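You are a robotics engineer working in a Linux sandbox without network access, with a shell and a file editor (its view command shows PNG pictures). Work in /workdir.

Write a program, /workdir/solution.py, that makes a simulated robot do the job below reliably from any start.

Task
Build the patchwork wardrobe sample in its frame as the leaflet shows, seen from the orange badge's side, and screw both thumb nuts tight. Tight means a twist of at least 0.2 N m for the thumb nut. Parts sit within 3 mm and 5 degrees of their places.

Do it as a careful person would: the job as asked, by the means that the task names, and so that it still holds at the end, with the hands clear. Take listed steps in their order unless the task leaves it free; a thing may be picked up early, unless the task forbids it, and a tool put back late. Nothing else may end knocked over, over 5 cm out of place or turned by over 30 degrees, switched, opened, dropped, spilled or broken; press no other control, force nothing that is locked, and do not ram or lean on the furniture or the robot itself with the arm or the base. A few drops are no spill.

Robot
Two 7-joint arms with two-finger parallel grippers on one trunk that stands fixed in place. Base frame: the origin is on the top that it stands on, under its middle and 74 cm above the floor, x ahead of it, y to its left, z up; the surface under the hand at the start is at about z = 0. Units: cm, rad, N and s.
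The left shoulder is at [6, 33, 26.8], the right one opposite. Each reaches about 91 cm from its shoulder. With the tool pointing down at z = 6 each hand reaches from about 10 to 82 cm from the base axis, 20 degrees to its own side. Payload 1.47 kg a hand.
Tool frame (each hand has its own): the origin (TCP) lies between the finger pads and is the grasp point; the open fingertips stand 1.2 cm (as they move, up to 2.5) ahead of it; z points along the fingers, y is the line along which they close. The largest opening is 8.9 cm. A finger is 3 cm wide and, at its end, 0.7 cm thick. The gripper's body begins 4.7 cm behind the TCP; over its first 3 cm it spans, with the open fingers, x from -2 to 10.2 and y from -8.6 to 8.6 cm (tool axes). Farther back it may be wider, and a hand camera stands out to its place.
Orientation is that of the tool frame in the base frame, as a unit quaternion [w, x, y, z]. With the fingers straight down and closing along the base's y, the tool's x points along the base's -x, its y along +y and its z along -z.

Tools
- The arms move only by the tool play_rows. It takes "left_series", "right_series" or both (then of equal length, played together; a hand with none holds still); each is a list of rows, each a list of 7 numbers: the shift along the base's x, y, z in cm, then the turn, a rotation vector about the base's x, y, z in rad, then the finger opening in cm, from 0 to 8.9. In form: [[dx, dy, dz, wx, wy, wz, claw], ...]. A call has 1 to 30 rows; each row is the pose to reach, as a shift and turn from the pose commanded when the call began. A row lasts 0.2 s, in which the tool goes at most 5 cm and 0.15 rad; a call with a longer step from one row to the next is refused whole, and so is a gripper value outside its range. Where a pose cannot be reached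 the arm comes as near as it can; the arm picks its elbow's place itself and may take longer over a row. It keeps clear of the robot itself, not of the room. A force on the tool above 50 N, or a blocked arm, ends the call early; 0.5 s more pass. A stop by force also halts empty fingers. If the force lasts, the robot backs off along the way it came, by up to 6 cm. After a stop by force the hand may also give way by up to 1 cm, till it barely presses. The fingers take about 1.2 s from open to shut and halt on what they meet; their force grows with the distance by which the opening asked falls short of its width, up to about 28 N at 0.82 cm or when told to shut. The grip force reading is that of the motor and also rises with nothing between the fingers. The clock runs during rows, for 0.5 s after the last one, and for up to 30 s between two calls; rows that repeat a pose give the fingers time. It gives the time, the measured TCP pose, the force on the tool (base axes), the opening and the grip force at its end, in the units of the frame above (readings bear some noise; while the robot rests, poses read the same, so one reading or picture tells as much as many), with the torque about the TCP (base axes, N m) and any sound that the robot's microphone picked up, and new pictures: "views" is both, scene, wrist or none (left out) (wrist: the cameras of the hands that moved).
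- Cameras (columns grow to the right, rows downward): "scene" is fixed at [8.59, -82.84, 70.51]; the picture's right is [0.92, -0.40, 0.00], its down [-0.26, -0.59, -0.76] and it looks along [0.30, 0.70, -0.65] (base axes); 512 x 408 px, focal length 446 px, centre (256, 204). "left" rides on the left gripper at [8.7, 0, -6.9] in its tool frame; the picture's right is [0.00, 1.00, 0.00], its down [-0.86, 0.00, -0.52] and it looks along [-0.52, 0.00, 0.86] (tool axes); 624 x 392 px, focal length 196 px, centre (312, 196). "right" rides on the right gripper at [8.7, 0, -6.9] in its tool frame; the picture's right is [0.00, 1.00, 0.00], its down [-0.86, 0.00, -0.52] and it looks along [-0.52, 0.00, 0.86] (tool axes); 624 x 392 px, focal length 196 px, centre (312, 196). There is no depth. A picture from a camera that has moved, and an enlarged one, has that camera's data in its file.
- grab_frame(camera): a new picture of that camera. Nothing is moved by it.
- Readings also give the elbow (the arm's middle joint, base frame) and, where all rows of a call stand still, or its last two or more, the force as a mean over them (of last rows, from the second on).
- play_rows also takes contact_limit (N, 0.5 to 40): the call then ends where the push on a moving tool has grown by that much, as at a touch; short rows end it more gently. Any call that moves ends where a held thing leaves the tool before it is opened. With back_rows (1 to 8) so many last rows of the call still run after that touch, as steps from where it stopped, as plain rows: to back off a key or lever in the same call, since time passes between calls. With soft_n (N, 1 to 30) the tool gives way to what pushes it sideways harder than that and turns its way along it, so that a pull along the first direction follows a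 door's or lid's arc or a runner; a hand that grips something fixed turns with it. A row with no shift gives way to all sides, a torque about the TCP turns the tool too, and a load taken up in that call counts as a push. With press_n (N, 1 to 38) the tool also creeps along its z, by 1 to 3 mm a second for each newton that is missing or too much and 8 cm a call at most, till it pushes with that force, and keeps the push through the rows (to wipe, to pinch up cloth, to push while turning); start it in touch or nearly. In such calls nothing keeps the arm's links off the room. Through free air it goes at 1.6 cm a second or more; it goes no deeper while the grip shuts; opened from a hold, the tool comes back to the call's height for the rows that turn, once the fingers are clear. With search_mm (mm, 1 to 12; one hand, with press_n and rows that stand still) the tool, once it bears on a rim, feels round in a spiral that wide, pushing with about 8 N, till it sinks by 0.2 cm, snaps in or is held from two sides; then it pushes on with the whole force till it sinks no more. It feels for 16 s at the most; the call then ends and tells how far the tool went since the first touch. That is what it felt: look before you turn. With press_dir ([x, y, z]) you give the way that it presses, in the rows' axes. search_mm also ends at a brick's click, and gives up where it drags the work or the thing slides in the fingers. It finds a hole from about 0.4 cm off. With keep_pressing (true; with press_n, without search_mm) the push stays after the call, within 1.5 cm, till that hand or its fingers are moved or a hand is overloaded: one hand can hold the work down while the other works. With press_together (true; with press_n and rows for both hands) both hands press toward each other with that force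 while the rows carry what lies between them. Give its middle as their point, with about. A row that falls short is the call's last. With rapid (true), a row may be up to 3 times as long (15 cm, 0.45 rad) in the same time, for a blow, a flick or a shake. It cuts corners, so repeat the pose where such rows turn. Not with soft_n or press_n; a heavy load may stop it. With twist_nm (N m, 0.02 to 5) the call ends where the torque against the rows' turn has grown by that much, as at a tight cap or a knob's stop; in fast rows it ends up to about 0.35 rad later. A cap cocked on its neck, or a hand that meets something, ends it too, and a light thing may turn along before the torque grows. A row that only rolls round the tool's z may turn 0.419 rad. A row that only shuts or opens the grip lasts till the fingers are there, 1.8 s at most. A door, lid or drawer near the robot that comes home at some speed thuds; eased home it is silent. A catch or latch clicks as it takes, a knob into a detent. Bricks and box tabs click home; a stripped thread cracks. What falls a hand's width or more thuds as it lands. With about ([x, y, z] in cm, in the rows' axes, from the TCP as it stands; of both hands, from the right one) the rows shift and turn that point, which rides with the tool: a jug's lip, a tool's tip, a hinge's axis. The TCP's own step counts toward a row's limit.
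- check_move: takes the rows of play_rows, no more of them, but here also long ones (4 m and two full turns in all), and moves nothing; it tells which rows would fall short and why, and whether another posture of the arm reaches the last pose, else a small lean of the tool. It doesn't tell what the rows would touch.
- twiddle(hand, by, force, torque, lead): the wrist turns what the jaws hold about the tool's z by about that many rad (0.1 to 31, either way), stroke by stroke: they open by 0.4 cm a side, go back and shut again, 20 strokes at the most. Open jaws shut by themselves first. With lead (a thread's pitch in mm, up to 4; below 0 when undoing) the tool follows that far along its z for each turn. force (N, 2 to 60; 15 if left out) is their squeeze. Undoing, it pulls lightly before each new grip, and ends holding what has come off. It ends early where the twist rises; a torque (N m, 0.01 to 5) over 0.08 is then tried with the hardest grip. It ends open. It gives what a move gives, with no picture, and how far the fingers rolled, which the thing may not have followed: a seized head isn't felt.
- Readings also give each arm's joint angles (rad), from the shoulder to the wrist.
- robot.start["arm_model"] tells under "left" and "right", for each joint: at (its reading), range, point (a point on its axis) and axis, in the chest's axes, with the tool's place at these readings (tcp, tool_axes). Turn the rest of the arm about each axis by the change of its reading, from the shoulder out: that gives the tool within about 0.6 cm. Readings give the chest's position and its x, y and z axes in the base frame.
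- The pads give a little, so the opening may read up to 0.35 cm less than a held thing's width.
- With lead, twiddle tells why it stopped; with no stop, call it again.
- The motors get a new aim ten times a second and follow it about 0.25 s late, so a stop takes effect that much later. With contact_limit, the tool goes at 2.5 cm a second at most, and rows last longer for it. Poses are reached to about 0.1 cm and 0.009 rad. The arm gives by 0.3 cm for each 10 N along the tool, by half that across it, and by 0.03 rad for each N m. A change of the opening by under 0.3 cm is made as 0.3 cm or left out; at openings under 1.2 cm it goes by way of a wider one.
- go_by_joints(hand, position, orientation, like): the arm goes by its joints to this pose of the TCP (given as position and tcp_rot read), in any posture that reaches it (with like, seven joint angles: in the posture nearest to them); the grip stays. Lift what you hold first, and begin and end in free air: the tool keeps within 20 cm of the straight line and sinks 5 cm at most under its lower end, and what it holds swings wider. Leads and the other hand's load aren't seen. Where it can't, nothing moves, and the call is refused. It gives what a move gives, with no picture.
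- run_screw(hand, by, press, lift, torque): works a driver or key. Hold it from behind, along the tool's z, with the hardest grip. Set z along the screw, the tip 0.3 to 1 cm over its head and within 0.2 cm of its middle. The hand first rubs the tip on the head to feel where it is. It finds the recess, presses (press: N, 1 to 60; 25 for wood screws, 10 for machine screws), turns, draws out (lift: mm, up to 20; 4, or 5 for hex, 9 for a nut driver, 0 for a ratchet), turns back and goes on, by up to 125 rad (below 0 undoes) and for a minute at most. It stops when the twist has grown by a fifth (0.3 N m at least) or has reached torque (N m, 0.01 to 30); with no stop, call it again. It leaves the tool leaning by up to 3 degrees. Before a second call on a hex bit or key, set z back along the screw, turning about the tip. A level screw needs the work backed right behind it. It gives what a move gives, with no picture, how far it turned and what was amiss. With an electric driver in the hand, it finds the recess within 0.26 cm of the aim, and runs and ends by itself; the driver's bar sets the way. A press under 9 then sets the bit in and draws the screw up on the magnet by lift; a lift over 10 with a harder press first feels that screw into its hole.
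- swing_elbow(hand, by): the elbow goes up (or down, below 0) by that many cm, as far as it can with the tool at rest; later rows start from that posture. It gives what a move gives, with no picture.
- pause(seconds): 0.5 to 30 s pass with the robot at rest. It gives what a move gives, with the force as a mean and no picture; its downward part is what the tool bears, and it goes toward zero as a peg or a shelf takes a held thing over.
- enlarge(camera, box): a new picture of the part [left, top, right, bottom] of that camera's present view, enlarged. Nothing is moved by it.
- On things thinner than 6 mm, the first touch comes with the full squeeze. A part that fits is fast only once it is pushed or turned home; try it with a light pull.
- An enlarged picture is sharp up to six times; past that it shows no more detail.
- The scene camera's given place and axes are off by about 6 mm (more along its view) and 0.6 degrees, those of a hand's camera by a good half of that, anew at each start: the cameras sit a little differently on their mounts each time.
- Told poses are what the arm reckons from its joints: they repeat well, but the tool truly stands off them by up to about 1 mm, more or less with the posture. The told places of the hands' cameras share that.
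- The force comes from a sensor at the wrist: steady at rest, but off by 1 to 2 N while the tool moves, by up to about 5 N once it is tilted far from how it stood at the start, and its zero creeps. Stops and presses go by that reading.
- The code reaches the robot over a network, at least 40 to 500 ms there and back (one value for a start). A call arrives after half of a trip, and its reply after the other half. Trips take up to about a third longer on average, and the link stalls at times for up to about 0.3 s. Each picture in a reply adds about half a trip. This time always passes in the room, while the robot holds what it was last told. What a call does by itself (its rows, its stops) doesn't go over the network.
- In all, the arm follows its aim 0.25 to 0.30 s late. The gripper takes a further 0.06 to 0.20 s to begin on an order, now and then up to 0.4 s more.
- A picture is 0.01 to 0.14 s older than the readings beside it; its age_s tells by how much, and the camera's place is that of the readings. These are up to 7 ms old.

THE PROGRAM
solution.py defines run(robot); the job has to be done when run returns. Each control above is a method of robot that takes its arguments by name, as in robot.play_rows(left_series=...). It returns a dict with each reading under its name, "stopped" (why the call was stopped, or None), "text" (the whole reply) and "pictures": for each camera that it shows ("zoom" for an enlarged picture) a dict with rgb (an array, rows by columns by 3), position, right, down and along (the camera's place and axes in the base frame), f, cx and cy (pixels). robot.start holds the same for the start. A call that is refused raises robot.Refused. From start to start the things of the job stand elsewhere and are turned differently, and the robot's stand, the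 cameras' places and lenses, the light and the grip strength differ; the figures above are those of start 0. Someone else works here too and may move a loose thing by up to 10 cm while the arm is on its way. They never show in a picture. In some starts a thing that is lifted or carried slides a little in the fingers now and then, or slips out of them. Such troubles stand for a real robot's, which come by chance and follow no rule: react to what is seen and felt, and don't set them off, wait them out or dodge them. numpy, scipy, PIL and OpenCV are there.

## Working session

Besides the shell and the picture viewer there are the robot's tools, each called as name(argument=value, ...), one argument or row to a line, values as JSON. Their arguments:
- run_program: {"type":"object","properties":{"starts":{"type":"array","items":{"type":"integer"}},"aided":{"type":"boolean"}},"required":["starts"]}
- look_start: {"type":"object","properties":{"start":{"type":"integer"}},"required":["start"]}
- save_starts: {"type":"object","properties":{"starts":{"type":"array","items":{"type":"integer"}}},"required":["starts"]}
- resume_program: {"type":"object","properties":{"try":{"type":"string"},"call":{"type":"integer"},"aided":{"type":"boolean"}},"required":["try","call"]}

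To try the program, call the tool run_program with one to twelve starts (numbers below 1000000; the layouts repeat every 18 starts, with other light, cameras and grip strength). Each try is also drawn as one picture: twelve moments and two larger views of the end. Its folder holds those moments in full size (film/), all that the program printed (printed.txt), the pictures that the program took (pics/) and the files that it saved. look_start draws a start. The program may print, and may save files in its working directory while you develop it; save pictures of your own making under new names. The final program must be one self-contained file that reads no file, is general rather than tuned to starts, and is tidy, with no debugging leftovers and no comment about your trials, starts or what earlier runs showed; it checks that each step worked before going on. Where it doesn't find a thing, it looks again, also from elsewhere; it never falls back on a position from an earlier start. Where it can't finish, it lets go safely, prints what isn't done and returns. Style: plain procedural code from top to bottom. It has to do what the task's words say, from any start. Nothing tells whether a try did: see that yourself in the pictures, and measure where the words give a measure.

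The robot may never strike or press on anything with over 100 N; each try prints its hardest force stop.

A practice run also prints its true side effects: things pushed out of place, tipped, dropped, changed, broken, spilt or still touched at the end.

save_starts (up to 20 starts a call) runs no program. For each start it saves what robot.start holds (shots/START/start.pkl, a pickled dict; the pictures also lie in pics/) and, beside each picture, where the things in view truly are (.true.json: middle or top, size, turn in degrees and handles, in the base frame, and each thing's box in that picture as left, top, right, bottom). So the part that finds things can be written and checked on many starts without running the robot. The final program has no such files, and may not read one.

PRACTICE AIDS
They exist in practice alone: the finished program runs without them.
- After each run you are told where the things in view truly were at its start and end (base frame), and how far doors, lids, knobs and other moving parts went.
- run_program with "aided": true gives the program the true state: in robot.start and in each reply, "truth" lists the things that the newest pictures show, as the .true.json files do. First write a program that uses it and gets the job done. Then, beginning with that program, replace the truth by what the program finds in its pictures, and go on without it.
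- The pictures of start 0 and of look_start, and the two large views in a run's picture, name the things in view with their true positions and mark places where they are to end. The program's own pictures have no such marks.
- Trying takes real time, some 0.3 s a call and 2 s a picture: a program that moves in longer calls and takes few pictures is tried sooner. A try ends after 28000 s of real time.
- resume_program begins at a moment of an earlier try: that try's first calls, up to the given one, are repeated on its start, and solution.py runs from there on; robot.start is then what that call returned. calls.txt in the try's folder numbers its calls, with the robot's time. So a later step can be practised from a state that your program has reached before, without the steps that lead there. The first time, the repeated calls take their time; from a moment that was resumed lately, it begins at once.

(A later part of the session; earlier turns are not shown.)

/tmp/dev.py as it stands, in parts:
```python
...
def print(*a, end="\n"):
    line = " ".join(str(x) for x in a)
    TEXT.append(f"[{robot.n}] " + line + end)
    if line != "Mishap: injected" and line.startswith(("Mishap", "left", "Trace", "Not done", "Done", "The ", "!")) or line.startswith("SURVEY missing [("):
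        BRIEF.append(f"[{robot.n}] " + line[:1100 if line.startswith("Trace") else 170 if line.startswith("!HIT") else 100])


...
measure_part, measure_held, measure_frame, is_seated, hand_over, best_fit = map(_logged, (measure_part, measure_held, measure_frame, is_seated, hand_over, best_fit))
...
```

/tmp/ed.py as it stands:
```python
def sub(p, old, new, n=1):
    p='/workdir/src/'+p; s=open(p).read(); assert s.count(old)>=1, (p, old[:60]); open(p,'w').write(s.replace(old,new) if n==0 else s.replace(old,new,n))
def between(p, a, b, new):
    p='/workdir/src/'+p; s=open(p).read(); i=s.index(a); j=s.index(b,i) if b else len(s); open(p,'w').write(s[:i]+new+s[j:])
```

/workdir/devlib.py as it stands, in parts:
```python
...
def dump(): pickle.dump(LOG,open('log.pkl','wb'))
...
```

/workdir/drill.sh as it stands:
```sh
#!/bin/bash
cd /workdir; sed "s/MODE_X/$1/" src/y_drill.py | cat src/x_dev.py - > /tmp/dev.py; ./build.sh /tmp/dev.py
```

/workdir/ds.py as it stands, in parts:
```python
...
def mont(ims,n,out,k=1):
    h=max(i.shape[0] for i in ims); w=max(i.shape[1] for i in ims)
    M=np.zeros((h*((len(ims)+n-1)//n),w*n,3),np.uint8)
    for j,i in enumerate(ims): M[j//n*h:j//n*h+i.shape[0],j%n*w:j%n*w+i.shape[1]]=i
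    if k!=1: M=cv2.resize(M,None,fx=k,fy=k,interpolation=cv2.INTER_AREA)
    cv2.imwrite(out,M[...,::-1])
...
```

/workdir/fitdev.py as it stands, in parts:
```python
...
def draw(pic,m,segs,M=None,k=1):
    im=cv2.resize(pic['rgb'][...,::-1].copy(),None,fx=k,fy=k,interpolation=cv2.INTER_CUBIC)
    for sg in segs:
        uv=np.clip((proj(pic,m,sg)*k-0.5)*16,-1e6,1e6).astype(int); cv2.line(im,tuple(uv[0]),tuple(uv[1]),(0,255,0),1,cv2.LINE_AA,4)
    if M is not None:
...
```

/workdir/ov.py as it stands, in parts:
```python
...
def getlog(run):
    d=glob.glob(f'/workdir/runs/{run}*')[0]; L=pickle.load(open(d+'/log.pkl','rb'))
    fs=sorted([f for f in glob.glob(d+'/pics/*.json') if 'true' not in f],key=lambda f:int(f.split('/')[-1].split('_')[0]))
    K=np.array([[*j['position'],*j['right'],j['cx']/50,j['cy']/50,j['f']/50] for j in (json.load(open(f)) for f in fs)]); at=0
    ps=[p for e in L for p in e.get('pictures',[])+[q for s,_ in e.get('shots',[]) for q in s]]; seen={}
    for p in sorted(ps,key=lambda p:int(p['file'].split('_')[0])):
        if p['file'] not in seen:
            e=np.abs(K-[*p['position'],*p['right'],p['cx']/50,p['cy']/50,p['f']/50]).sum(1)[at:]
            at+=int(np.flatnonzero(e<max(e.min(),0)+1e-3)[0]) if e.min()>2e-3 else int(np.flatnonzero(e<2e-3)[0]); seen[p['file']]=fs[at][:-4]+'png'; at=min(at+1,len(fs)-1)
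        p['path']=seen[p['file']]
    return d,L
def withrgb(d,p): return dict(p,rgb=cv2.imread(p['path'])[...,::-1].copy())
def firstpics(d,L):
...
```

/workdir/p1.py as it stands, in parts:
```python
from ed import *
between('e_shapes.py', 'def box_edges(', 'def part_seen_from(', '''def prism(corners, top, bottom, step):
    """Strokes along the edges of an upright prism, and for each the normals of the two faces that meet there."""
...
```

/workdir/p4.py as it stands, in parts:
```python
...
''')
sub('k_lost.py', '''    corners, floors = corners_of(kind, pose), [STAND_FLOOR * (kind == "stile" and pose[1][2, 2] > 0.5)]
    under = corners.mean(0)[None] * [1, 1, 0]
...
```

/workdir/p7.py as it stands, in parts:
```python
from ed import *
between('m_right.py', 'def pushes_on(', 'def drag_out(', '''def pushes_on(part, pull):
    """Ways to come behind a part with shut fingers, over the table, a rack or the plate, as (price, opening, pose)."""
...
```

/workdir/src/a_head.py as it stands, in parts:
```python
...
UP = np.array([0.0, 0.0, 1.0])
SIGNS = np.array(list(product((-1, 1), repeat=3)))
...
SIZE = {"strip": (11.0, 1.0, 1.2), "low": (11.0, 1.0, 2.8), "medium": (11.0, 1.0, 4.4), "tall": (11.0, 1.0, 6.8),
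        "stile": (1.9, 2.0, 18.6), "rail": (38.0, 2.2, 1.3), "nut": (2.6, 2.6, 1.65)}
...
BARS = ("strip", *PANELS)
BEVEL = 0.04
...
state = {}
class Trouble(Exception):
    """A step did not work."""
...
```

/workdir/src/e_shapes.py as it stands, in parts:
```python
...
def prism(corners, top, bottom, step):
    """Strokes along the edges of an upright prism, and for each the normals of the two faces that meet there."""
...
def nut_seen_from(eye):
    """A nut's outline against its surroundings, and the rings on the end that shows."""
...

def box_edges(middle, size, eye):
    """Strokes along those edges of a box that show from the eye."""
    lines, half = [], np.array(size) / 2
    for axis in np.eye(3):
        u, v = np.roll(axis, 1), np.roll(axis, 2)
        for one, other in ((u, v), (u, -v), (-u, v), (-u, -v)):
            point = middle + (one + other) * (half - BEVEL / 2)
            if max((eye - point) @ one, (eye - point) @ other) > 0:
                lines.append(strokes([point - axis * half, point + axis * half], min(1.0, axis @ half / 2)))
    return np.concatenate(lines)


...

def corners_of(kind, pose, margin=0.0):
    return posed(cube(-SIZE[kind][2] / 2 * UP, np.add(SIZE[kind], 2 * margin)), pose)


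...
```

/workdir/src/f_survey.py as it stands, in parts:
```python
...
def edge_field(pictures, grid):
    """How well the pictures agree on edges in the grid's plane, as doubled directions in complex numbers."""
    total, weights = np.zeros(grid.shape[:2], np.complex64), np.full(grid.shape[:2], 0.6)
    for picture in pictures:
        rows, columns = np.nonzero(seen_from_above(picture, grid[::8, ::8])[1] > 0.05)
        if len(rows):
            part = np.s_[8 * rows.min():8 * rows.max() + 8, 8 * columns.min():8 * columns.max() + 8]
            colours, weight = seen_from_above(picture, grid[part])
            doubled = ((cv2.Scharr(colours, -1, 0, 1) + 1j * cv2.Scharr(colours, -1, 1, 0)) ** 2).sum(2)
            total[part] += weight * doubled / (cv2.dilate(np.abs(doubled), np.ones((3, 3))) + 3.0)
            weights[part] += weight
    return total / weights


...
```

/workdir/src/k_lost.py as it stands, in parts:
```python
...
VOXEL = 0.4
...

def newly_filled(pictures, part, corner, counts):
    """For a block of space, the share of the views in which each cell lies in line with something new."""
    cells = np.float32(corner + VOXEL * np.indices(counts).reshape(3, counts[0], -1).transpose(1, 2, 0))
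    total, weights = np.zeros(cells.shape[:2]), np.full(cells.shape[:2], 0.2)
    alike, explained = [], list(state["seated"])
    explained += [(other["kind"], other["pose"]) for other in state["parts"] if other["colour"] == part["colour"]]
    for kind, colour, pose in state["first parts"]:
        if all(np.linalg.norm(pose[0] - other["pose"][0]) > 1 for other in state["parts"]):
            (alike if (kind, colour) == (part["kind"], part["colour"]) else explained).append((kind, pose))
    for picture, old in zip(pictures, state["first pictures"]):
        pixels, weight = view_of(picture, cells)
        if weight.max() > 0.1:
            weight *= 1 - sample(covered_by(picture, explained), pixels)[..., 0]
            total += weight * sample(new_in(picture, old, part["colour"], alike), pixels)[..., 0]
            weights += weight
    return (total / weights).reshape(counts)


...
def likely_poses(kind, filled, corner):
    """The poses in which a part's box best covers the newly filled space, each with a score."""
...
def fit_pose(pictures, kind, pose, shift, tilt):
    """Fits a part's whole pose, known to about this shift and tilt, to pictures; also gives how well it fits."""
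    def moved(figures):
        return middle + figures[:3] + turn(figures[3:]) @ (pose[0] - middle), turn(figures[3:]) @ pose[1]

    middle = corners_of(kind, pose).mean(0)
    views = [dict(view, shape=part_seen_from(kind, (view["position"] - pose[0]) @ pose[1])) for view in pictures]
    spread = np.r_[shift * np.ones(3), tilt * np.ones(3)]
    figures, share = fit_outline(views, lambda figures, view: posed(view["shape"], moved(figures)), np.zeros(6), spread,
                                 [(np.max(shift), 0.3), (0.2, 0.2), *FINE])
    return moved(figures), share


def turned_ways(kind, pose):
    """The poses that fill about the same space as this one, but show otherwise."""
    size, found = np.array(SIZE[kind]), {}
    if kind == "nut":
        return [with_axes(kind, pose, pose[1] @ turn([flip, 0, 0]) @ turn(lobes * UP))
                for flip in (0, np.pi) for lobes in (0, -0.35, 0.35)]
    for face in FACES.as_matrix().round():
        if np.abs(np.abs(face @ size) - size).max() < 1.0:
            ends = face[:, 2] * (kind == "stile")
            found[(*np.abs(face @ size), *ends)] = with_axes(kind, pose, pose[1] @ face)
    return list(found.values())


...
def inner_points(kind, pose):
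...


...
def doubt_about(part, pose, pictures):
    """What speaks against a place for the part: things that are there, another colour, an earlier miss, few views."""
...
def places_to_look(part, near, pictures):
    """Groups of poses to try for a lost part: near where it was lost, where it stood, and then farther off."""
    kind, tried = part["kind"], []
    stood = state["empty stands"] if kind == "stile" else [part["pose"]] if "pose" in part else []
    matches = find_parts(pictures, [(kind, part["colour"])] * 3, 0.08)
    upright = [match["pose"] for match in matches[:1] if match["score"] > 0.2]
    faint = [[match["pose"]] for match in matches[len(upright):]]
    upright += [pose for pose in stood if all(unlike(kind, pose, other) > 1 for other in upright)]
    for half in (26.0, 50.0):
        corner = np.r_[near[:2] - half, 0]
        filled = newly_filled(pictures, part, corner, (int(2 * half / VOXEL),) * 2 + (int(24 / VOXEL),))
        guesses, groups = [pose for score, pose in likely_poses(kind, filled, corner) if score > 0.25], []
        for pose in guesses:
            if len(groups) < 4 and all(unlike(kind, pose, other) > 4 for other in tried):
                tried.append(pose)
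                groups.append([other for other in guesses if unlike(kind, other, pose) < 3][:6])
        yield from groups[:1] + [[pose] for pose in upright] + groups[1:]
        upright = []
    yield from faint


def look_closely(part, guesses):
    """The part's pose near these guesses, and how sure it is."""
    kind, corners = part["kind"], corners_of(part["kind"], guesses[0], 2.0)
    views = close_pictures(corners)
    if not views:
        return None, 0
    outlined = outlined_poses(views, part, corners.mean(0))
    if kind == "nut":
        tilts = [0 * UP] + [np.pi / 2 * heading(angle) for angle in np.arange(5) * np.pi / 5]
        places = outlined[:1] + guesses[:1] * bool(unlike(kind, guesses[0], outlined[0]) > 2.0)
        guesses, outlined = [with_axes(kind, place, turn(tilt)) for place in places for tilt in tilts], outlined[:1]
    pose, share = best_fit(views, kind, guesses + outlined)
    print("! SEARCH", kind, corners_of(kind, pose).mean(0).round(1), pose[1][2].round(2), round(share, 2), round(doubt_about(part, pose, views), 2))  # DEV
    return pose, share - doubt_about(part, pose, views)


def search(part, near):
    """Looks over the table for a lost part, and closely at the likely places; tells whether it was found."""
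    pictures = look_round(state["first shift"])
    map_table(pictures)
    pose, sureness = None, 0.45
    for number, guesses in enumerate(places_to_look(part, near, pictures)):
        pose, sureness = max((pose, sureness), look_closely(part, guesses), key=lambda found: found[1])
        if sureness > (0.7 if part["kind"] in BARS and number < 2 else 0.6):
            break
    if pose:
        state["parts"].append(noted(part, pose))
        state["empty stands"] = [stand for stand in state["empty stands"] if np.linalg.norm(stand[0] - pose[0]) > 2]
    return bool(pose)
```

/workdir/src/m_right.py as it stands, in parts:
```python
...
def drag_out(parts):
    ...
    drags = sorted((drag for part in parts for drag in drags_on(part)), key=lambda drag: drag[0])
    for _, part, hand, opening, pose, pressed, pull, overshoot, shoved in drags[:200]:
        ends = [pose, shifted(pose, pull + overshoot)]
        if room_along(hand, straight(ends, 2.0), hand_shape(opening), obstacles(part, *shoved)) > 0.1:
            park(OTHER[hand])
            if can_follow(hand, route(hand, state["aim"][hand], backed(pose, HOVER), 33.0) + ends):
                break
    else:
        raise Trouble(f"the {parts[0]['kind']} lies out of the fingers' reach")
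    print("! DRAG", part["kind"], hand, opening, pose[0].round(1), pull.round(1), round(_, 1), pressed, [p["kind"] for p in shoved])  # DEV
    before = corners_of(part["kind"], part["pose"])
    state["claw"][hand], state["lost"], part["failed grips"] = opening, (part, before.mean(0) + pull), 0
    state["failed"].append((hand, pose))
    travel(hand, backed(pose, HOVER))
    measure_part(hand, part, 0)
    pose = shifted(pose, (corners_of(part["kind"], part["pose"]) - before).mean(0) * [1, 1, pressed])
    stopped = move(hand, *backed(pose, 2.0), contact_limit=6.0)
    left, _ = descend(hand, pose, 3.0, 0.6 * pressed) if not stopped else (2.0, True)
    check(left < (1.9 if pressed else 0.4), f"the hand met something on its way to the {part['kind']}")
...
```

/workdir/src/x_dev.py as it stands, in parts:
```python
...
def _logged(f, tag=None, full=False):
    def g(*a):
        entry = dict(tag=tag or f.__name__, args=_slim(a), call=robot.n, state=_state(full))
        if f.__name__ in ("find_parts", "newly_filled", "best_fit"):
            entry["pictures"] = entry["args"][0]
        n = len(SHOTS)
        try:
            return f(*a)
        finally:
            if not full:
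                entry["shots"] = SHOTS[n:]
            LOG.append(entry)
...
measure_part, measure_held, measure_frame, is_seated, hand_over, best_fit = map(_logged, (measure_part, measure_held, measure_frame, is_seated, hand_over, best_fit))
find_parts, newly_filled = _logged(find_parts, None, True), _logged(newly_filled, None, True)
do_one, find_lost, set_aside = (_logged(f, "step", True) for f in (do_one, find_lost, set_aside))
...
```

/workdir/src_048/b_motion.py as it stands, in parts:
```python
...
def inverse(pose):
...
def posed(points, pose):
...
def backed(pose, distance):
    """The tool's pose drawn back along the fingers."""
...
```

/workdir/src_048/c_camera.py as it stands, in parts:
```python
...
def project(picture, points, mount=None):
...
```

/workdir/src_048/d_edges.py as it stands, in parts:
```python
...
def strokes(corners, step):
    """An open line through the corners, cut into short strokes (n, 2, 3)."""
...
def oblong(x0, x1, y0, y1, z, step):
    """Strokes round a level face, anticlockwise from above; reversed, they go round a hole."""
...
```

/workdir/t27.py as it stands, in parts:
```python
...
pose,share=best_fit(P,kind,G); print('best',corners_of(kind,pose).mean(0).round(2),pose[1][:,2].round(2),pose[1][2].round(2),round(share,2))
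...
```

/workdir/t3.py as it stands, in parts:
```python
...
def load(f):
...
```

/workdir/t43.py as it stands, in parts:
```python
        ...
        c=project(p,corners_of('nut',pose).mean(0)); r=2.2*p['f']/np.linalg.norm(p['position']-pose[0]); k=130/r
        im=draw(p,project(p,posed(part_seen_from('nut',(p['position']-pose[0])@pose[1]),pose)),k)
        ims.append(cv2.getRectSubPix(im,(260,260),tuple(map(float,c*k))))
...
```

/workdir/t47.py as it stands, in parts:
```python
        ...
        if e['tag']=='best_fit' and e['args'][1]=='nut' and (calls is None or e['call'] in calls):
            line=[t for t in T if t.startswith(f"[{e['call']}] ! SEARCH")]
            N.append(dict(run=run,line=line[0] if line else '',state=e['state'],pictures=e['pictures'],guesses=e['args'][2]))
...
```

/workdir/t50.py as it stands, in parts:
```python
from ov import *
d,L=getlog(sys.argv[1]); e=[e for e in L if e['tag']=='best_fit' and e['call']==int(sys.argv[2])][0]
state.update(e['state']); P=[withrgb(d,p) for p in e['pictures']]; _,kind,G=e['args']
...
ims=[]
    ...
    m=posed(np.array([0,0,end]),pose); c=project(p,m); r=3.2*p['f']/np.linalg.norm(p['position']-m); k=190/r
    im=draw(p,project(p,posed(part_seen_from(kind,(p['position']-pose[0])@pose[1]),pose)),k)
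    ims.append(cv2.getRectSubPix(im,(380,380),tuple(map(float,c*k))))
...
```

View /tmp/a.png

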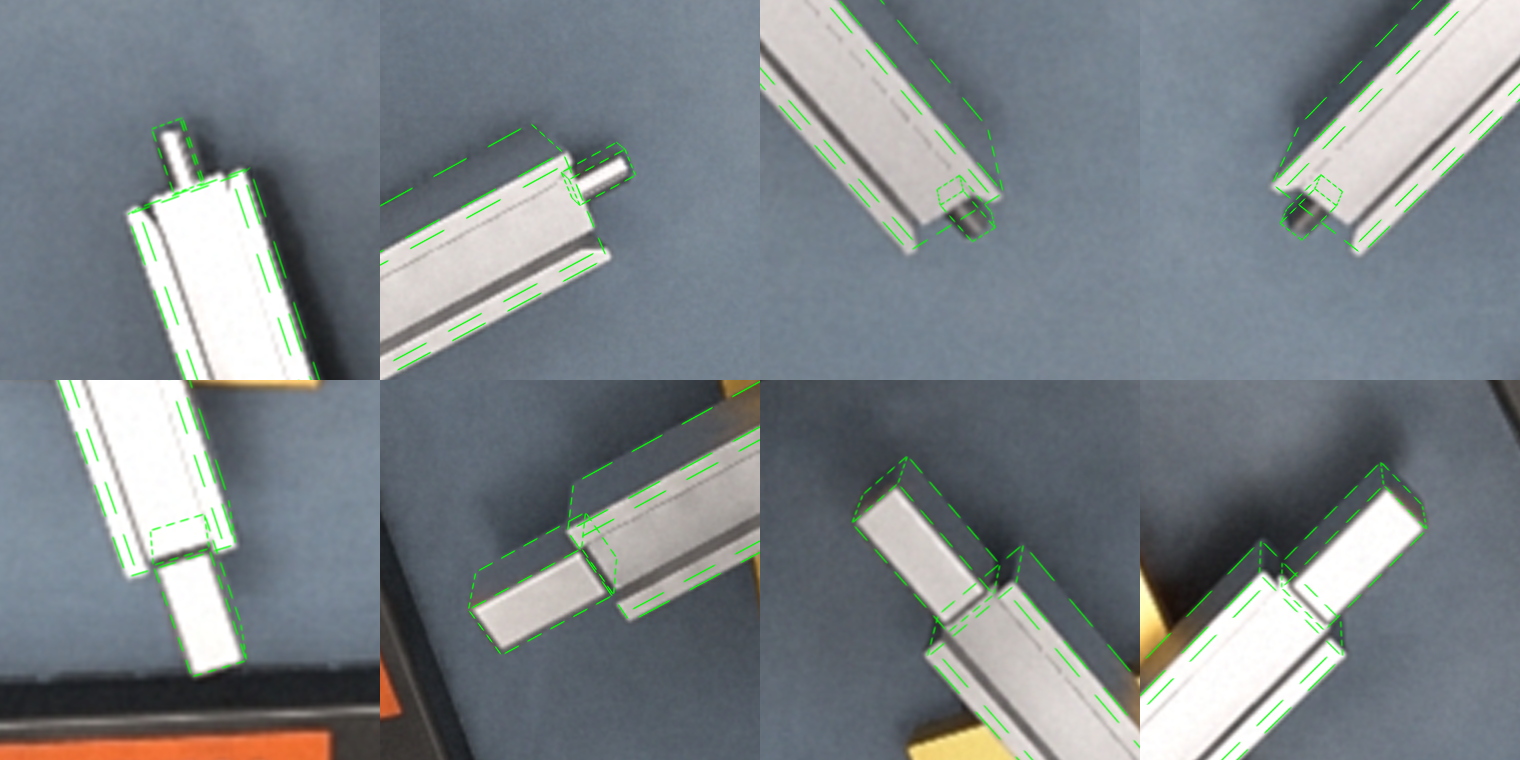

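```bash
cd /workdir; cat > t51.py <<'E'
# collects logged stile searches
from ov import *
import os
N=[]
for dd in sorted(glob.glob('/workdir/runs/*/dev.txt')):
    T=[t for t in open(dd).read().split('\n') if 'SEARCH stile' in t]
    if not T or not os.path.exists(dd[:-7]+'log.pkl'): continue
    run=dd.split('/')[-2]
    try: d,L=getlog(run)
    except Exception as x: print(run,'fail'); continue
    for e in L:
        if e['tag']=='best_fit' and e['args'][1]=='stile':
            line=[t for t in T if t.startswith(f"[{e['call']}]")]
            if line: N.append(dict(run=run,call=e['call'],line=line[0],state=e['state'],pictures=e['pictures'],guesses=e['args'][2]))
pickle.dump(N,open('stiles.pkl','wb'))
for i,e in enumerate(N): print(i,e['run'][:3],e['run'][9:],e['line'].split('stile')[1].replace('  ',' '),end=' | ' if i%2==0 else '\n')
E
python3 t51.py
```

```text
026_start72 fail
026_start73 fail
026_start76 fail
026_start78 fail
028_start90 fail
028_start91 fail
028_start96 fail
028_start99 fail
0 047 375  [47.7 -0.7 1. ] [ 0.97 0.25 -0.01] 0.51 0.0 | 1 047 375  [36.7 50.5 0.9] [ 1. -0. 0.] 0.25 0.05
2 047 375  [ 41.2 -15.  9.3] [ 0. -0. -1.] 0.27 0.0 | 3 047 375  [47.5 -0.5 1. ] [ 0.  -1.  0.01] 0.55 0.0
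4 047 375  [47.5 -0.5 1. ] [-0. 1. 0.] 0.55 0.0 | 5 047 375  [47.5 -0.5 1. ] [ 0.01 -1.  0. ] 0.56 0.0
6 047 375  [47.4 -0.7 1. ] [-0. -1. 0.] 0.54 0.0 | 7 047 375  [47.5 -0.6 0.9] [ 0. -1. 0.] 0.52 0.0
8 047 375  [47.5 -0.4 1. ] [ 0. -1. 0.] 0.58 0.0 | 9 047 375  [47.9 -0.7 1. ] [-1. 0. -0.] 0.58 0.0
10 047 375  [45.3 43.7 0.5] [-0.09 -0.99 0.07] 0.28 0.29 | 11 047 375  [ 4.8 16.4 1. ] [ 0. -1. -0.] 0.57 0.0
12 047 375  [36.7 50.3 0.9] [1. 0. 0.] 0.27 0.05 | 13 047 375  [ 57.4 -21.3  1.6] [ 0.99 -0.1  0.07] 0.47 0.0
14 047 375  [ 6.2 14.8 1.6] [-0.  1.  -0.01] 0.43 0.0 | 15 047 375  [ 5.5 15.7 1. ] [-0. 1. 0.] 0.5 0.0
16 047 375  [ 5.5 15.7 1. ] [ 0. -1. 0.] 0.52 0.0 | 17 047 375  [ 4.9 16.3 1. ] [ 0. -1. 0.] 0.56 0.0
18 047 375  [ 4.8 16.3 1.2] [-0. 1. 0.] 0.63 0.0 | 19 049 193  [32.1 22.6 0.3] [0.99 0.11 0.04] 0.28 0.3
20 049 193  [40.2 68.9 9.9] [ 0.06 -0.31 0.95] 0.15 0.0 | 21 049 193  [ 33.3 -16.3  9.3] [-0. -0. -1.] 0.21 0.0
22 049 193  [13. 41.  7.2] [-0.61 -0.06 -0.79] 0.23 0.0 | 23 049 193  [32.2 16.6 1. ] [ 1. -0. 0.] 0.31 0.3
24 049 193  [30. 17.9 9.4] [ 0. -0. 1.] 0.51 0.0 | 25 049 193  [ 35.2 -10.9  0.9] [1. 0. 0.] 0.22 0.48
26 049 193  [ 35.2 -14.4  9.3] [ 0.  0.01 -1. ] 0.22 0.0 | 27 049 193  [44.4 49.7 1.6] [-1. 0. 0.] 0.3 0.42
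28 052 220  [25.2 -3.5 2. ] [-0.99 0.04 -0.1 ] 0.49 0.0 | 29 052 220  [ 57.5 -44.4  0.4] [ 1.  0.01 -0.02] 0.55 0.0
30 052 220  [34.7 27.4 1.5] [-1. -0. 0.] 0.36 0.52 | 31 052 220  [34.7 27.9 1.6] [ 1.  -0.01 -0. ] 0.39 0.5
32 052 220  [ 57. -52.5  1. ] [-1. -0. 0.] 0.48 0.0 | 33 052 220  [ 57.1 -49.7  0.9] [-1. 0. -0.] 0.48 0.0
34 052 220  [ 57.1 -44.4  1.5] [-1.  -0.05 0.02] 0.56 0.0 | 
```

```bash
cd /workdir; cp -r src src_052; grep -n "part_seen_from\|box_edges" src/*.py; python3 - <<'E'
from ed import *
between('e_shapes.py','def box_edges(','def corners_of(','''def stile_seen_from(eye, upward):
    """The edges that show on a stile; where it lies, its upright faces mirror the table and show none of their own."""
    half = np.array([[0.95, -1, 0], [0.95, 1, 0], [0.75, 1, 0], [0.75, 0.4, 0], [-0.75, 0.4, 0], [-0.75, 1, 0]])
    tenon, stud = (oblong(-x, x, -y, y, 0, 99)[:, 0] for x, y in ((0.48, 0.73), (0.22, 0.22)))
    prisms = prism(np.r_[half, -half], 0, -16.4, 1.0), prism(tenon, -16.4, -18.6, 0.5), prism(stud, 1.0, 0, 0.5)
    ends, normals = (np.concatenate(group) for group in zip(*prisms))
    sight = ends.mean(1) + np.linspace(-2, 2, 60)[:, None, None] * eye / np.linalg.norm(eye)
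    x, y, z = np.moveaxis(np.abs(sight + 8.2 * UP), 2, 0)
    solid = (x < 0.92) & (y < 0.97) & ((x > 0.78) | (y < 0.37)) & (z < 8.17)
    facing = ((normals * (eye - ends[:, :1])).sum(2) > 0).sum(1)
    lit = (normals @ upward > 0.4 * np.linalg.norm(normals, axis=2)).any(1) | (abs(upward[2]) > 0.5)
    return ends[lit & ~solid[30:].any(0) & (facing > solid[:30].any(0))]


def box_seen_from(size, eye):
    """Strokes along those edges of a bar or the rail that show from the eye."""
    lines, half = [], np.array(size) / 2
    for axis in np.eye(3):
        u, v = np.roll(axis, 1), np.roll(axis, 2)
        for one, other in ((u, v), (u, -v), (-u, v), (-u, -v)):
            point = (one + other) * (half - BEVEL / 2) - half * UP
            if max((eye - point) @ one, (eye - point) @ other) > 0:
                lines.append(strokes([point - axis * half, point + axis * half], min(1.0, axis @ half / 2)))
    return np.concatenate(lines)


def part_seen_from(kind, pose, position):
    """What shows of a part in this pose from any position, in the part's own axes."""
    eye = posed(position, inverse(pose))
    if kind == "stile":
        return stile_seen_from(eye, pose[1][2])
    return nut_seen_from(eye) if kind == "nut" else box_seen_from(SIZE[kind], eye)


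''')
sub('k_lost.py','part_seen_from(kind, (view["position"] - pose[0]) @ pose[1])','part_seen_from(kind, pose, view["position"])')
E
sed -i "s/part_seen_from(kind,(p\['position'\]-pose\[0\])@pose\[1\])/part_seen_from(kind,pose,p['position'])/; s/part_seen_from('nut',(p\['position'\]-pose\[0\])@pose\[1\])/part_seen_from('nut',pose,p['position'])/" t27.py t43.py t50.py; grep -n -A3 "^def corners_of" src/e_shapes.py | head; python3 t50.py 052_start220 227
```

```text
src/e_shapes.py:86:def box_edges(middle, size, eye):
src/e_shapes.py:98:def part_seen_from(kind, eye):
src/e_shapes.py:103:        return np.concatenate([box_edges(-8.2 * UP, (length, width, 16.4), eye), *groove * int(abs(eye[1]) > 4),
src/e_shapes.py:104:                               box_edges(-17.5 * UP, (1.0, 1.5, 2.2), eye), box_edges(0.5 * UP, (0.5, 0.5, 1.0), eye)])
src/e_shapes.py:105:    return nut_seen_from(eye) if kind == "nut" else box_edges(-height / 2 * UP, SIZE[kind], eye)
src/k_lost.py:179:    views = [dict(view, shape=part_seen_from(kind, (view["position"] - pose[0]) @ pose[1])) for view in pictures]
120:def corners_of(kind, pose, margin=0.0):
121-    return posed(cube(-SIZE[kind][2] / 2 * UP, np.add(SIZE[kind], 2 * margin)), pose)
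122-
123-
0.7088948787061995 [ 0.00224211  0.99598711 -0.08946871]
```

View /tmp/a.png

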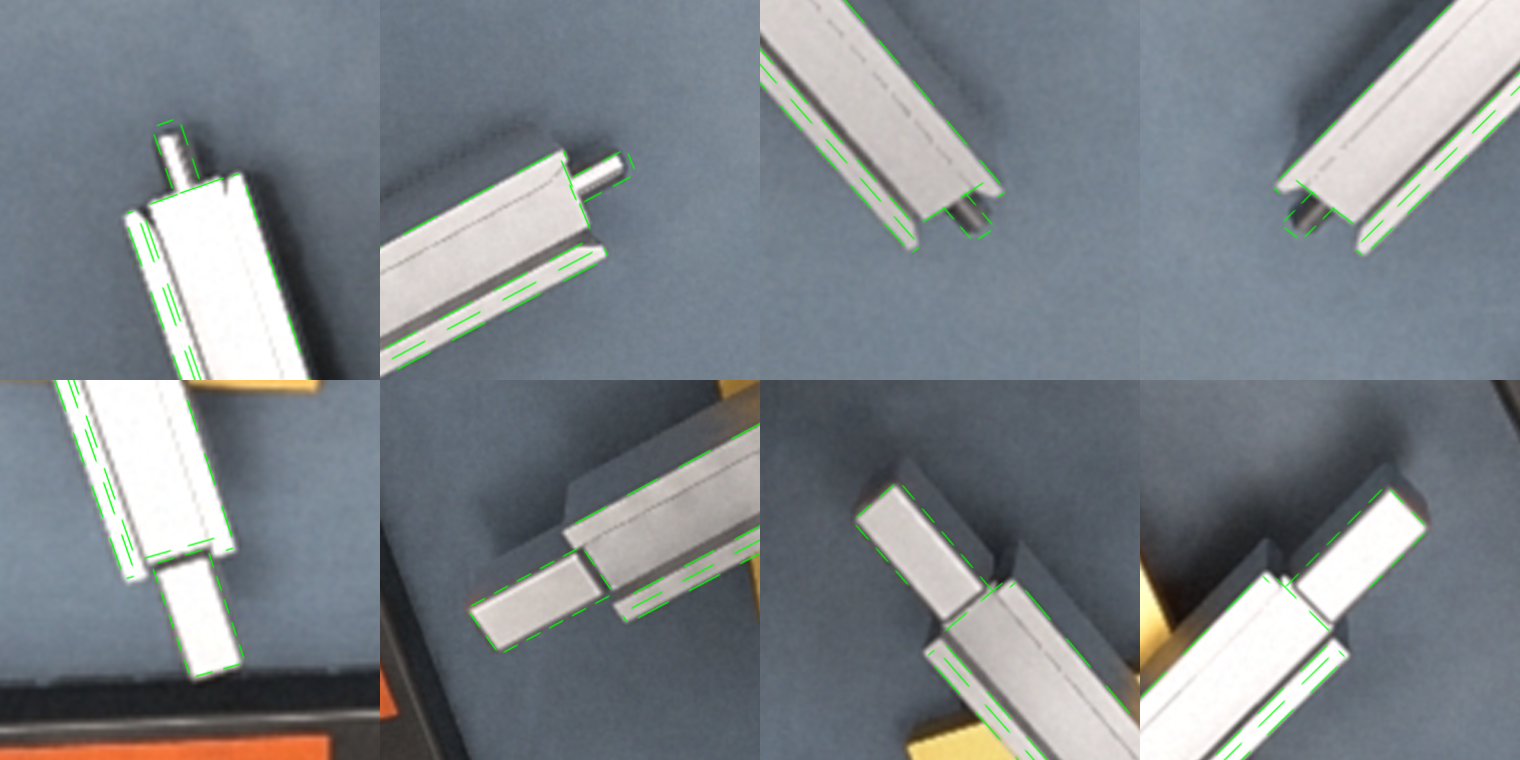

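```bash
cd /workdir; python3 - <<'E'
from ed import *
sub('e_shapes.py','[0.75, 1, 0], [0.75, 0.4, 0], [-0.75, 0.4, 0], [-0.75, 1, 0]]','[0.57, 1, 0], [0.57, 0.4, 0], [-0.57, 0.4, 0], [-0.57, 1, 0]]')
sub('e_shapes.py','((0.48, 0.73), (0.22, 0.22))','((0.44, 0.7), (0.2, 0.2))')
sub('e_shapes.py','prism(stud, 1.0, 0, 0.5)','prism(stud, 0.9, 0, 0.5)')
sub('e_shapes.py','(x > 0.78)','(x > 0.6)')
E
python3 t50.py 052_start220 227
cat > t52.py <<'E'
from ov import *
N=pickle.load(open('/workdir/stiles.pkl','rb')); ims=[]
for i in map(int,sys.argv[1:]):
    e=N[i]; state.update(e['state']); state.setdefault('racks',[]); P=[withrgb(None,p) for p in e['pictures']]; t=time.time()
    pose,share=best_fit(P,'stile',e['guesses'])
    others=[round(float(fit_pose(P,'stile',w,0.3,0.05)[1]),2) for w in turned_ways('stile',pose)]
    print(i,e['line'].split('stile')[1],'->',corners_of('stile',pose).mean(0).round(1),pose[1][2].round(2),round(share,2),others,round(time.time()-t),flush=True)
    for p in P[:2]: ims.append(draw(p,project(p,posed(part_seen_from('stile',pose,p['position']),pose))))
mont(ims,4,f'/tmp/s{sys.argv[1]}.png',.62)
E
export OMP_NUM_THREADS=1; (python3 t52.py 0 3 9 11 14 18 28 > /tmp/o1 & python3 t52.py 1 13 19 24 29 32 34 > /tmp/o2; wait); cat /tmp/o1 /tmp/o2
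```

```text
0.9621621621621622 [ 0.02544127  0.99557567 -0.09045349]
0  [47.7 -0.7  1. ] [ 0.97  0.25 -0.01] 0.51 0.0 -> [47.5 -0.7  0.9] [-0.  1.  0.] 0.91 [0.8, 0.9, 0.45, 0.45] 20
3  [47.5 -0.5  1. ] [ 0.   -1.    0.01] 0.55 0.0 -> [47.5 -0.5  1. ] [-0.    1.    0.01] 0.92 [0.8, 0.92, 0.54, 0.49] 21
9  [47.9 -0.7  1. ] [-1.  0. -0.] 0.58 0.0 -> [47.5 -0.7  1. ] [ 0. -1.  0.] 0.96 [0.8, 0.96, 0.5, 0.52] 25
11  [ 4.8 16.4  1. ] [ 0. -1. -0.] 0.57 0.0 -> [ 4.8 16.4  1. ] [ 0. -1. -0.] 0.93 [0.75, 0.94, 0.63, 0.54] 11
14  [ 6.2 14.8  1.6] [-0.    1.   -0.01] 0.43 0.0 -> [ 6.4 14.8  1. ] [0.   1.   0.01] 0.83 [0.71, 0.84, 0.44, 0.38] 18
18  [ 4.8 16.3  1.2] [-0.  1.  0.] 0.63 0.0 -> [ 4.9 16.4  1. ] [-0. -1.  0.] 0.96 [0.9, 0.97, 0.64, 0.69] 13
28  [25.2 -3.5  2. ] [-0.99  0.04 -0.1 ] 0.49 0.0 -> [25.2 -3.5  1.9] [ 0.03  1.   -0.09] 0.88 [0.78, 0.96, 0.63, 0.57] 24
1  [36.7 50.5  0.9] [ 1. -0.  0.] 0.25 0.05 -> [36.8 50.4  0.9] [ 1. -0.  0.] 0.27 [0.23, 0.3, 0.2, 0.18] 11
13  [ 57.4 -21.3   1.6] [ 0.99 -0.1   0.07] 0.47 0.0 -> [ 57.  -21.3   1.7] [-0.01 -1.   -0.04] 0.5 [0.51, 0.57, 0.43, 0.44] 11
19  [32.1 22.6  0.3] [0.99 0.11 0.04] 0.28 0.3 -> [32.  22.7  1. ] [ 1. -0. -0.] 0.35 [0.34, 0.36, 0.18, 0.22] 39
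24  [30.  17.9  9.4] [ 0. -0.  1.] 0.51 0.0 -> [30.  17.9  9.4] [-0. -0.  1.] 0.71 [0.61, 0.77, 0.39, 0.29] 22
29  [ 57.5 -44.4   0.4] [ 1.    0.01 -0.02] 0.55 0.0 -> [ 57.4 -44.6   0.4] [ 1.   -0.03 -0.09] 0.59 [0.65, 0.64, 0.53, 0.5] 11
32  [ 57.  -52.5   1. ] [-1. -0.  0.] 0.48 0.0 -> [ 56.9 -52.8   0.9] [ 1.    0.07 -0.02] 0.6 [0.64, 0.7, 0.41, 0.45] 24
34  [ 57.1 -44.4   1.5] [-1.   -0.05  0.02] 0.56 0.0 -> [ 57.4 -44.6   0.5] [-1.    0.03 -0.09] 0.59 [0.6, 0.66, 0.44, 0.47] 10
```

View /tmp/s0.png

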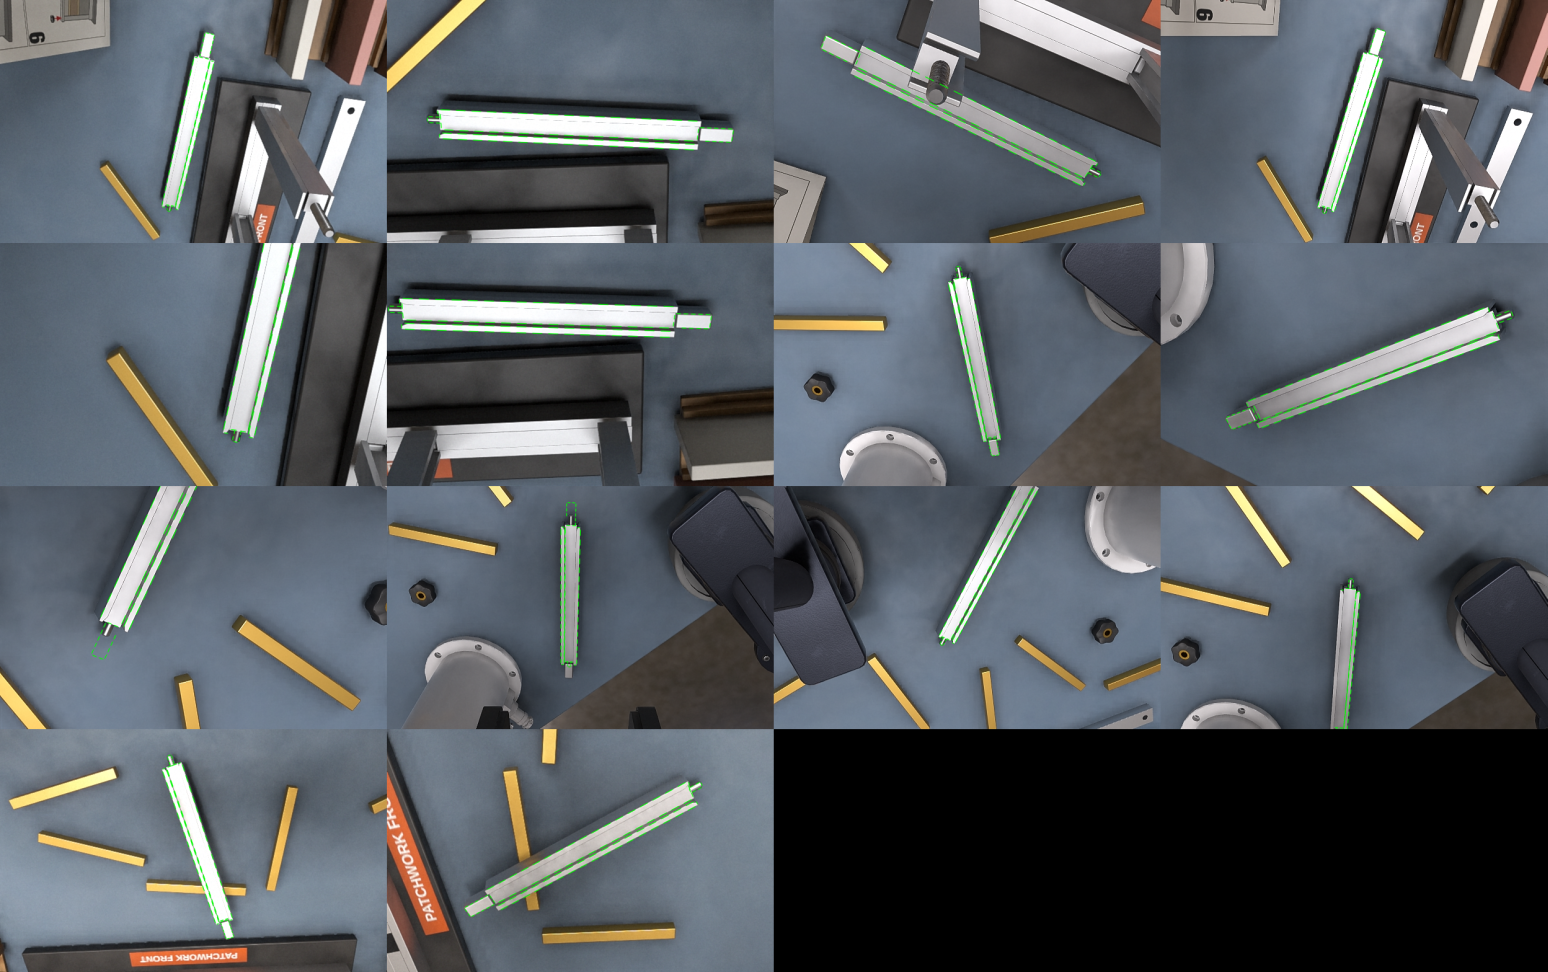

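```bash
cd /workdir; python3 - <<'E'
from ed import *
sub('k_lost.py','''def newly_filled(pictures, part, corner, counts):
    """For a block of space, the share of the views in which each cell lies in line with something new."""
    cells = np.float32(corner + VOXEL * np.indices(counts).reshape(3, counts[0], -1).transpose(1, 2, 0))
''','''def newly_filled(pictures, part, cells):
    """For rows of points, the share of the views in which each lies in line with something new of the part's colour."""
''')
sub('k_lost.py','    return (total / weights).reshape(counts)\n','    return total / weights\n')
sub('k_lost.py','''        corner = np.r_[near[:2] - half, 0]
        filled = newly_filled(pictures, part, corner, (int(2 * half / VOXEL),) * 2 + (int(24 / VOXEL),))
        guesses, groups = [pose for score, pose in likely_poses(kind, filled, corner) if score > 0.25], []
''','''        corner, counts = np.r_[near[:2] - half, 0], (int(2 * half / VOXEL),) * 2 + (int(24 / VOXEL),)
        cells = np.float32(corner + VOXEL * np.indices(counts).reshape(3, counts[0], -1).transpose(1, 2, 0))
        likely = likely_poses(kind, newly_filled(pictures, part, cells).reshape(counts), corner)
        likely.sort(key=lambda found: 0.008 * np.linalg.norm(found[1][0][:2] - near[:2]) - found[0])
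        guesses, groups = [pose for score, pose in likely if score > 0.25], []
''')
sub('k_lost.py','''    return list(found.values())
''','''    slides = (0, 2.2) if kind == "stile" else (0,)    # a stile's tenon is easily overlooked
    return [backed(way, slide) for way in found.values() for slide in slides]
''')
sub('k_lost.py','''def look_closely(part, guesses):
    """The part's pose near these guesses, and how sure it is."""''','''def look_closely(part, guesses, pictures):
    """The part's pose near these guesses, and how sure it is; less so where the table's pictures show no change."""''')
between('k_lost.py','    pose, share = best_fit(views, kind, guesses + outlined)','def search(','''    pose, share = best_fit(views, kind, guesses + outlined)
    unchanged = max(0.5 - newly_filled(pictures, part, inner_points(kind, pose)[None]).mean(), 0)
    print("! SEARCH", kind, corners_of(kind, pose).mean(0).round(1), pose[1][2].round(2), round(share, 2), round(doubt_about(part, pose, views), 2), round(unchanged, 2))  # DEV
    return pose, share - doubt_about(part, pose, views) - 0.4 * unchanged


''')
sub('k_lost.py','look_closely(part, guesses), key','look_closely(part, guesses, pictures), key')
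sub('k_lost.py','''(0.7 if part["kind"] in BARS and number < 2 else 0.6)''','''(0.7 if part["kind"] != "nut" and number < 2 else 0.6)''')
sub('m_right.py','''    else:
        raise Trouble(f"the {parts[0]['kind']} lies out of the fingers' reach")
''','''    else:
        state["lost"] = parts[0], parts[0]["pose"][0]
        state["missed"].append((parts[0]["kind"], parts[0]["pose"]))
        raise Trouble(f"the {parts[0]['kind']} lies out of the fingers' reach")
''')
sub('x_dev.py','''find_parts, newly_filled = _logged(find_parts, None, True), _logged(newly_filled, None, True)''','''find_parts, places_to_look = _logged(find_parts, None, True), _logged(places_to_look, None, True)''')
sub('x_dev.py','''        if f.__name__ in ("find_parts", "newly_filled", "best_fit"):
            entry["pictures"] = entry["args"][0]''','''        if f.__name__ in ("find_parts", "places_to_look", "best_fit"):
            entry["pictures"] = entry["args"][2 * (f.__name__ == "places_to_look")]''')
E
cat > t53.py <<'E'
# newness at logged search results, and ranking of the coarse guesses
from ov import *
import re
for run in sys.argv[1:]:
    d,L=getlog(run); T=open(d+'/dev.txt').read().split('\n'); F=firstpics(d,L); E=[e for e in L if e['tag']=='newly_filled']; out=[]; last=None
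    for e in [e for e in L if e['tag']=='best_fit'][:14]:
        line=[t for t in T if t.startswith(f"[{e['call']}] ! SEARCH")]
        if not line: continue
        n=[x for x in E if x['call']<=e['call']][-1]; state.update(n['state']); state['first pictures']=F
        if last is not n: P=[withrgb(d,p) for p in n['pictures']]; last=n
        m=np.array(re.findall(r'\[([^]]*)\]',line[0])[1].split(),float)
        v=newly_filled(P,n['args'][1],(m+0.3*SIGNS)[None]).mean()
        print(run[-3:],line[0].split('SEARCH')[1].split('[')[0],m,line[0].split(']')[-1],'new',round(v,2),flush=True)
E
export OMP_NUM_THREADS=1; (python3 t53.py 052_start220 052_start221 > /tmp/o1 & python3 t53.py 050_start211 > /tmp/o2; wait); cat /tmp/o1 /tmp/o2 | paste - - ; python3 t52.py 14
```

```text
220  stile  [25.2 -3.5  2. ]  0.49 0.0 new 0.93	220  stile  [ 57.5 -44.4   0.4]  0.55 0.0 new 0.12
220  stile  [34.7 27.4  1.5]  0.36 0.52 new 0.08	220  stile  [34.7 27.9  1.6]  0.39 0.5 new 0.08
220  stile  [ 57.  -52.5   1. ]  0.48 0.0 new 0.0	220  stile  [ 57.1 -49.7   0.9]  0.48 0.0 new 0.01
220  stile  [ 57.1 -44.4   1.5]  0.56 0.0 new 0.14	221  nut  [36.3 17.8  1.9]  0.8 0.0 new 0.92
221  nut  [36.4 17.8  1.9]  0.77 0.1 new 0.92	221  nut  [ 41.5 -13.3   4.9]  0.27 0.2 new 0.41
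221  nut  [33.8 29.5  1.3]  0.68 0.0 new 0.97	221  nut  [44.1  2.3  2.9]  0.31 0.0 new 0.69
221  nut  [29.1  0.5  0.9]  0.9 0.0 new 0.0	221  nut  [32.  18.4  2. ]  0.76 0.0 new 0.97
221  nut  [ 46.  -25.    1.3]  0.31 0.0 new 0.69	221  nut  [28.9  0.8  1.4]  0.67 0.0 new 0.47
221  nut  [ 43.9 -35.2   2.9]  0.27 0.0 new 0.51	221  nut  [28.8 -5.6  0.8]  0.9 0.0 new 0.23
211  nut  [18.5 15.8  0.9]  0.8 0.0 new 0.96	211  nut  [23.3 -7.   1.3]  0.78 0.0 new 0.93
211  nut  [26.3  5.2  0.9]  0.93 0.0 new 0.52	211  nut  [27.5 54.5  1.8]  0.75 0.0 new 0.68
211  nut  [25.5  4.4  0.9]  0.91 0.0 new 0.51	211  nut  [24.  10.1  1.3]  0.62 0.0 new 0.96
211  nut  [23.1 -6.4  0.9]  0.95 0.0 new 0.42	211  nut  [26.6 -0.7  0.9]  0.94 0.0 new 0.42
211  nut  [25.2 -4.3  0.9]  0.95 0.0 new 0.48	211  low  [26.9 56.2  1.8]  0.85 0.2 new 0.76
211  low  [ 8.5 65.7  1.4]  0.0 0.96 new 0.0	211  low  [26.9 56.2  1.7]  0.9 0.21 new 0.76
211  low  [ 22.9 -10.2   1.4]  0.72 0.0 new 0.89	211  low  [29.1 55.7  2.9]  0.88 0.1 new 0.5
14  [ 6.2 14.8  1.6] [-0.    1.   -0.01] 0.43 0.0 -> [ 4.8 16.4  1. ] [-0.    1.   -0.01] 0.92 [0.76, 0.84, 0.92, 0.68, 0.55, 0.35, 0.46, 0.42] 39
```

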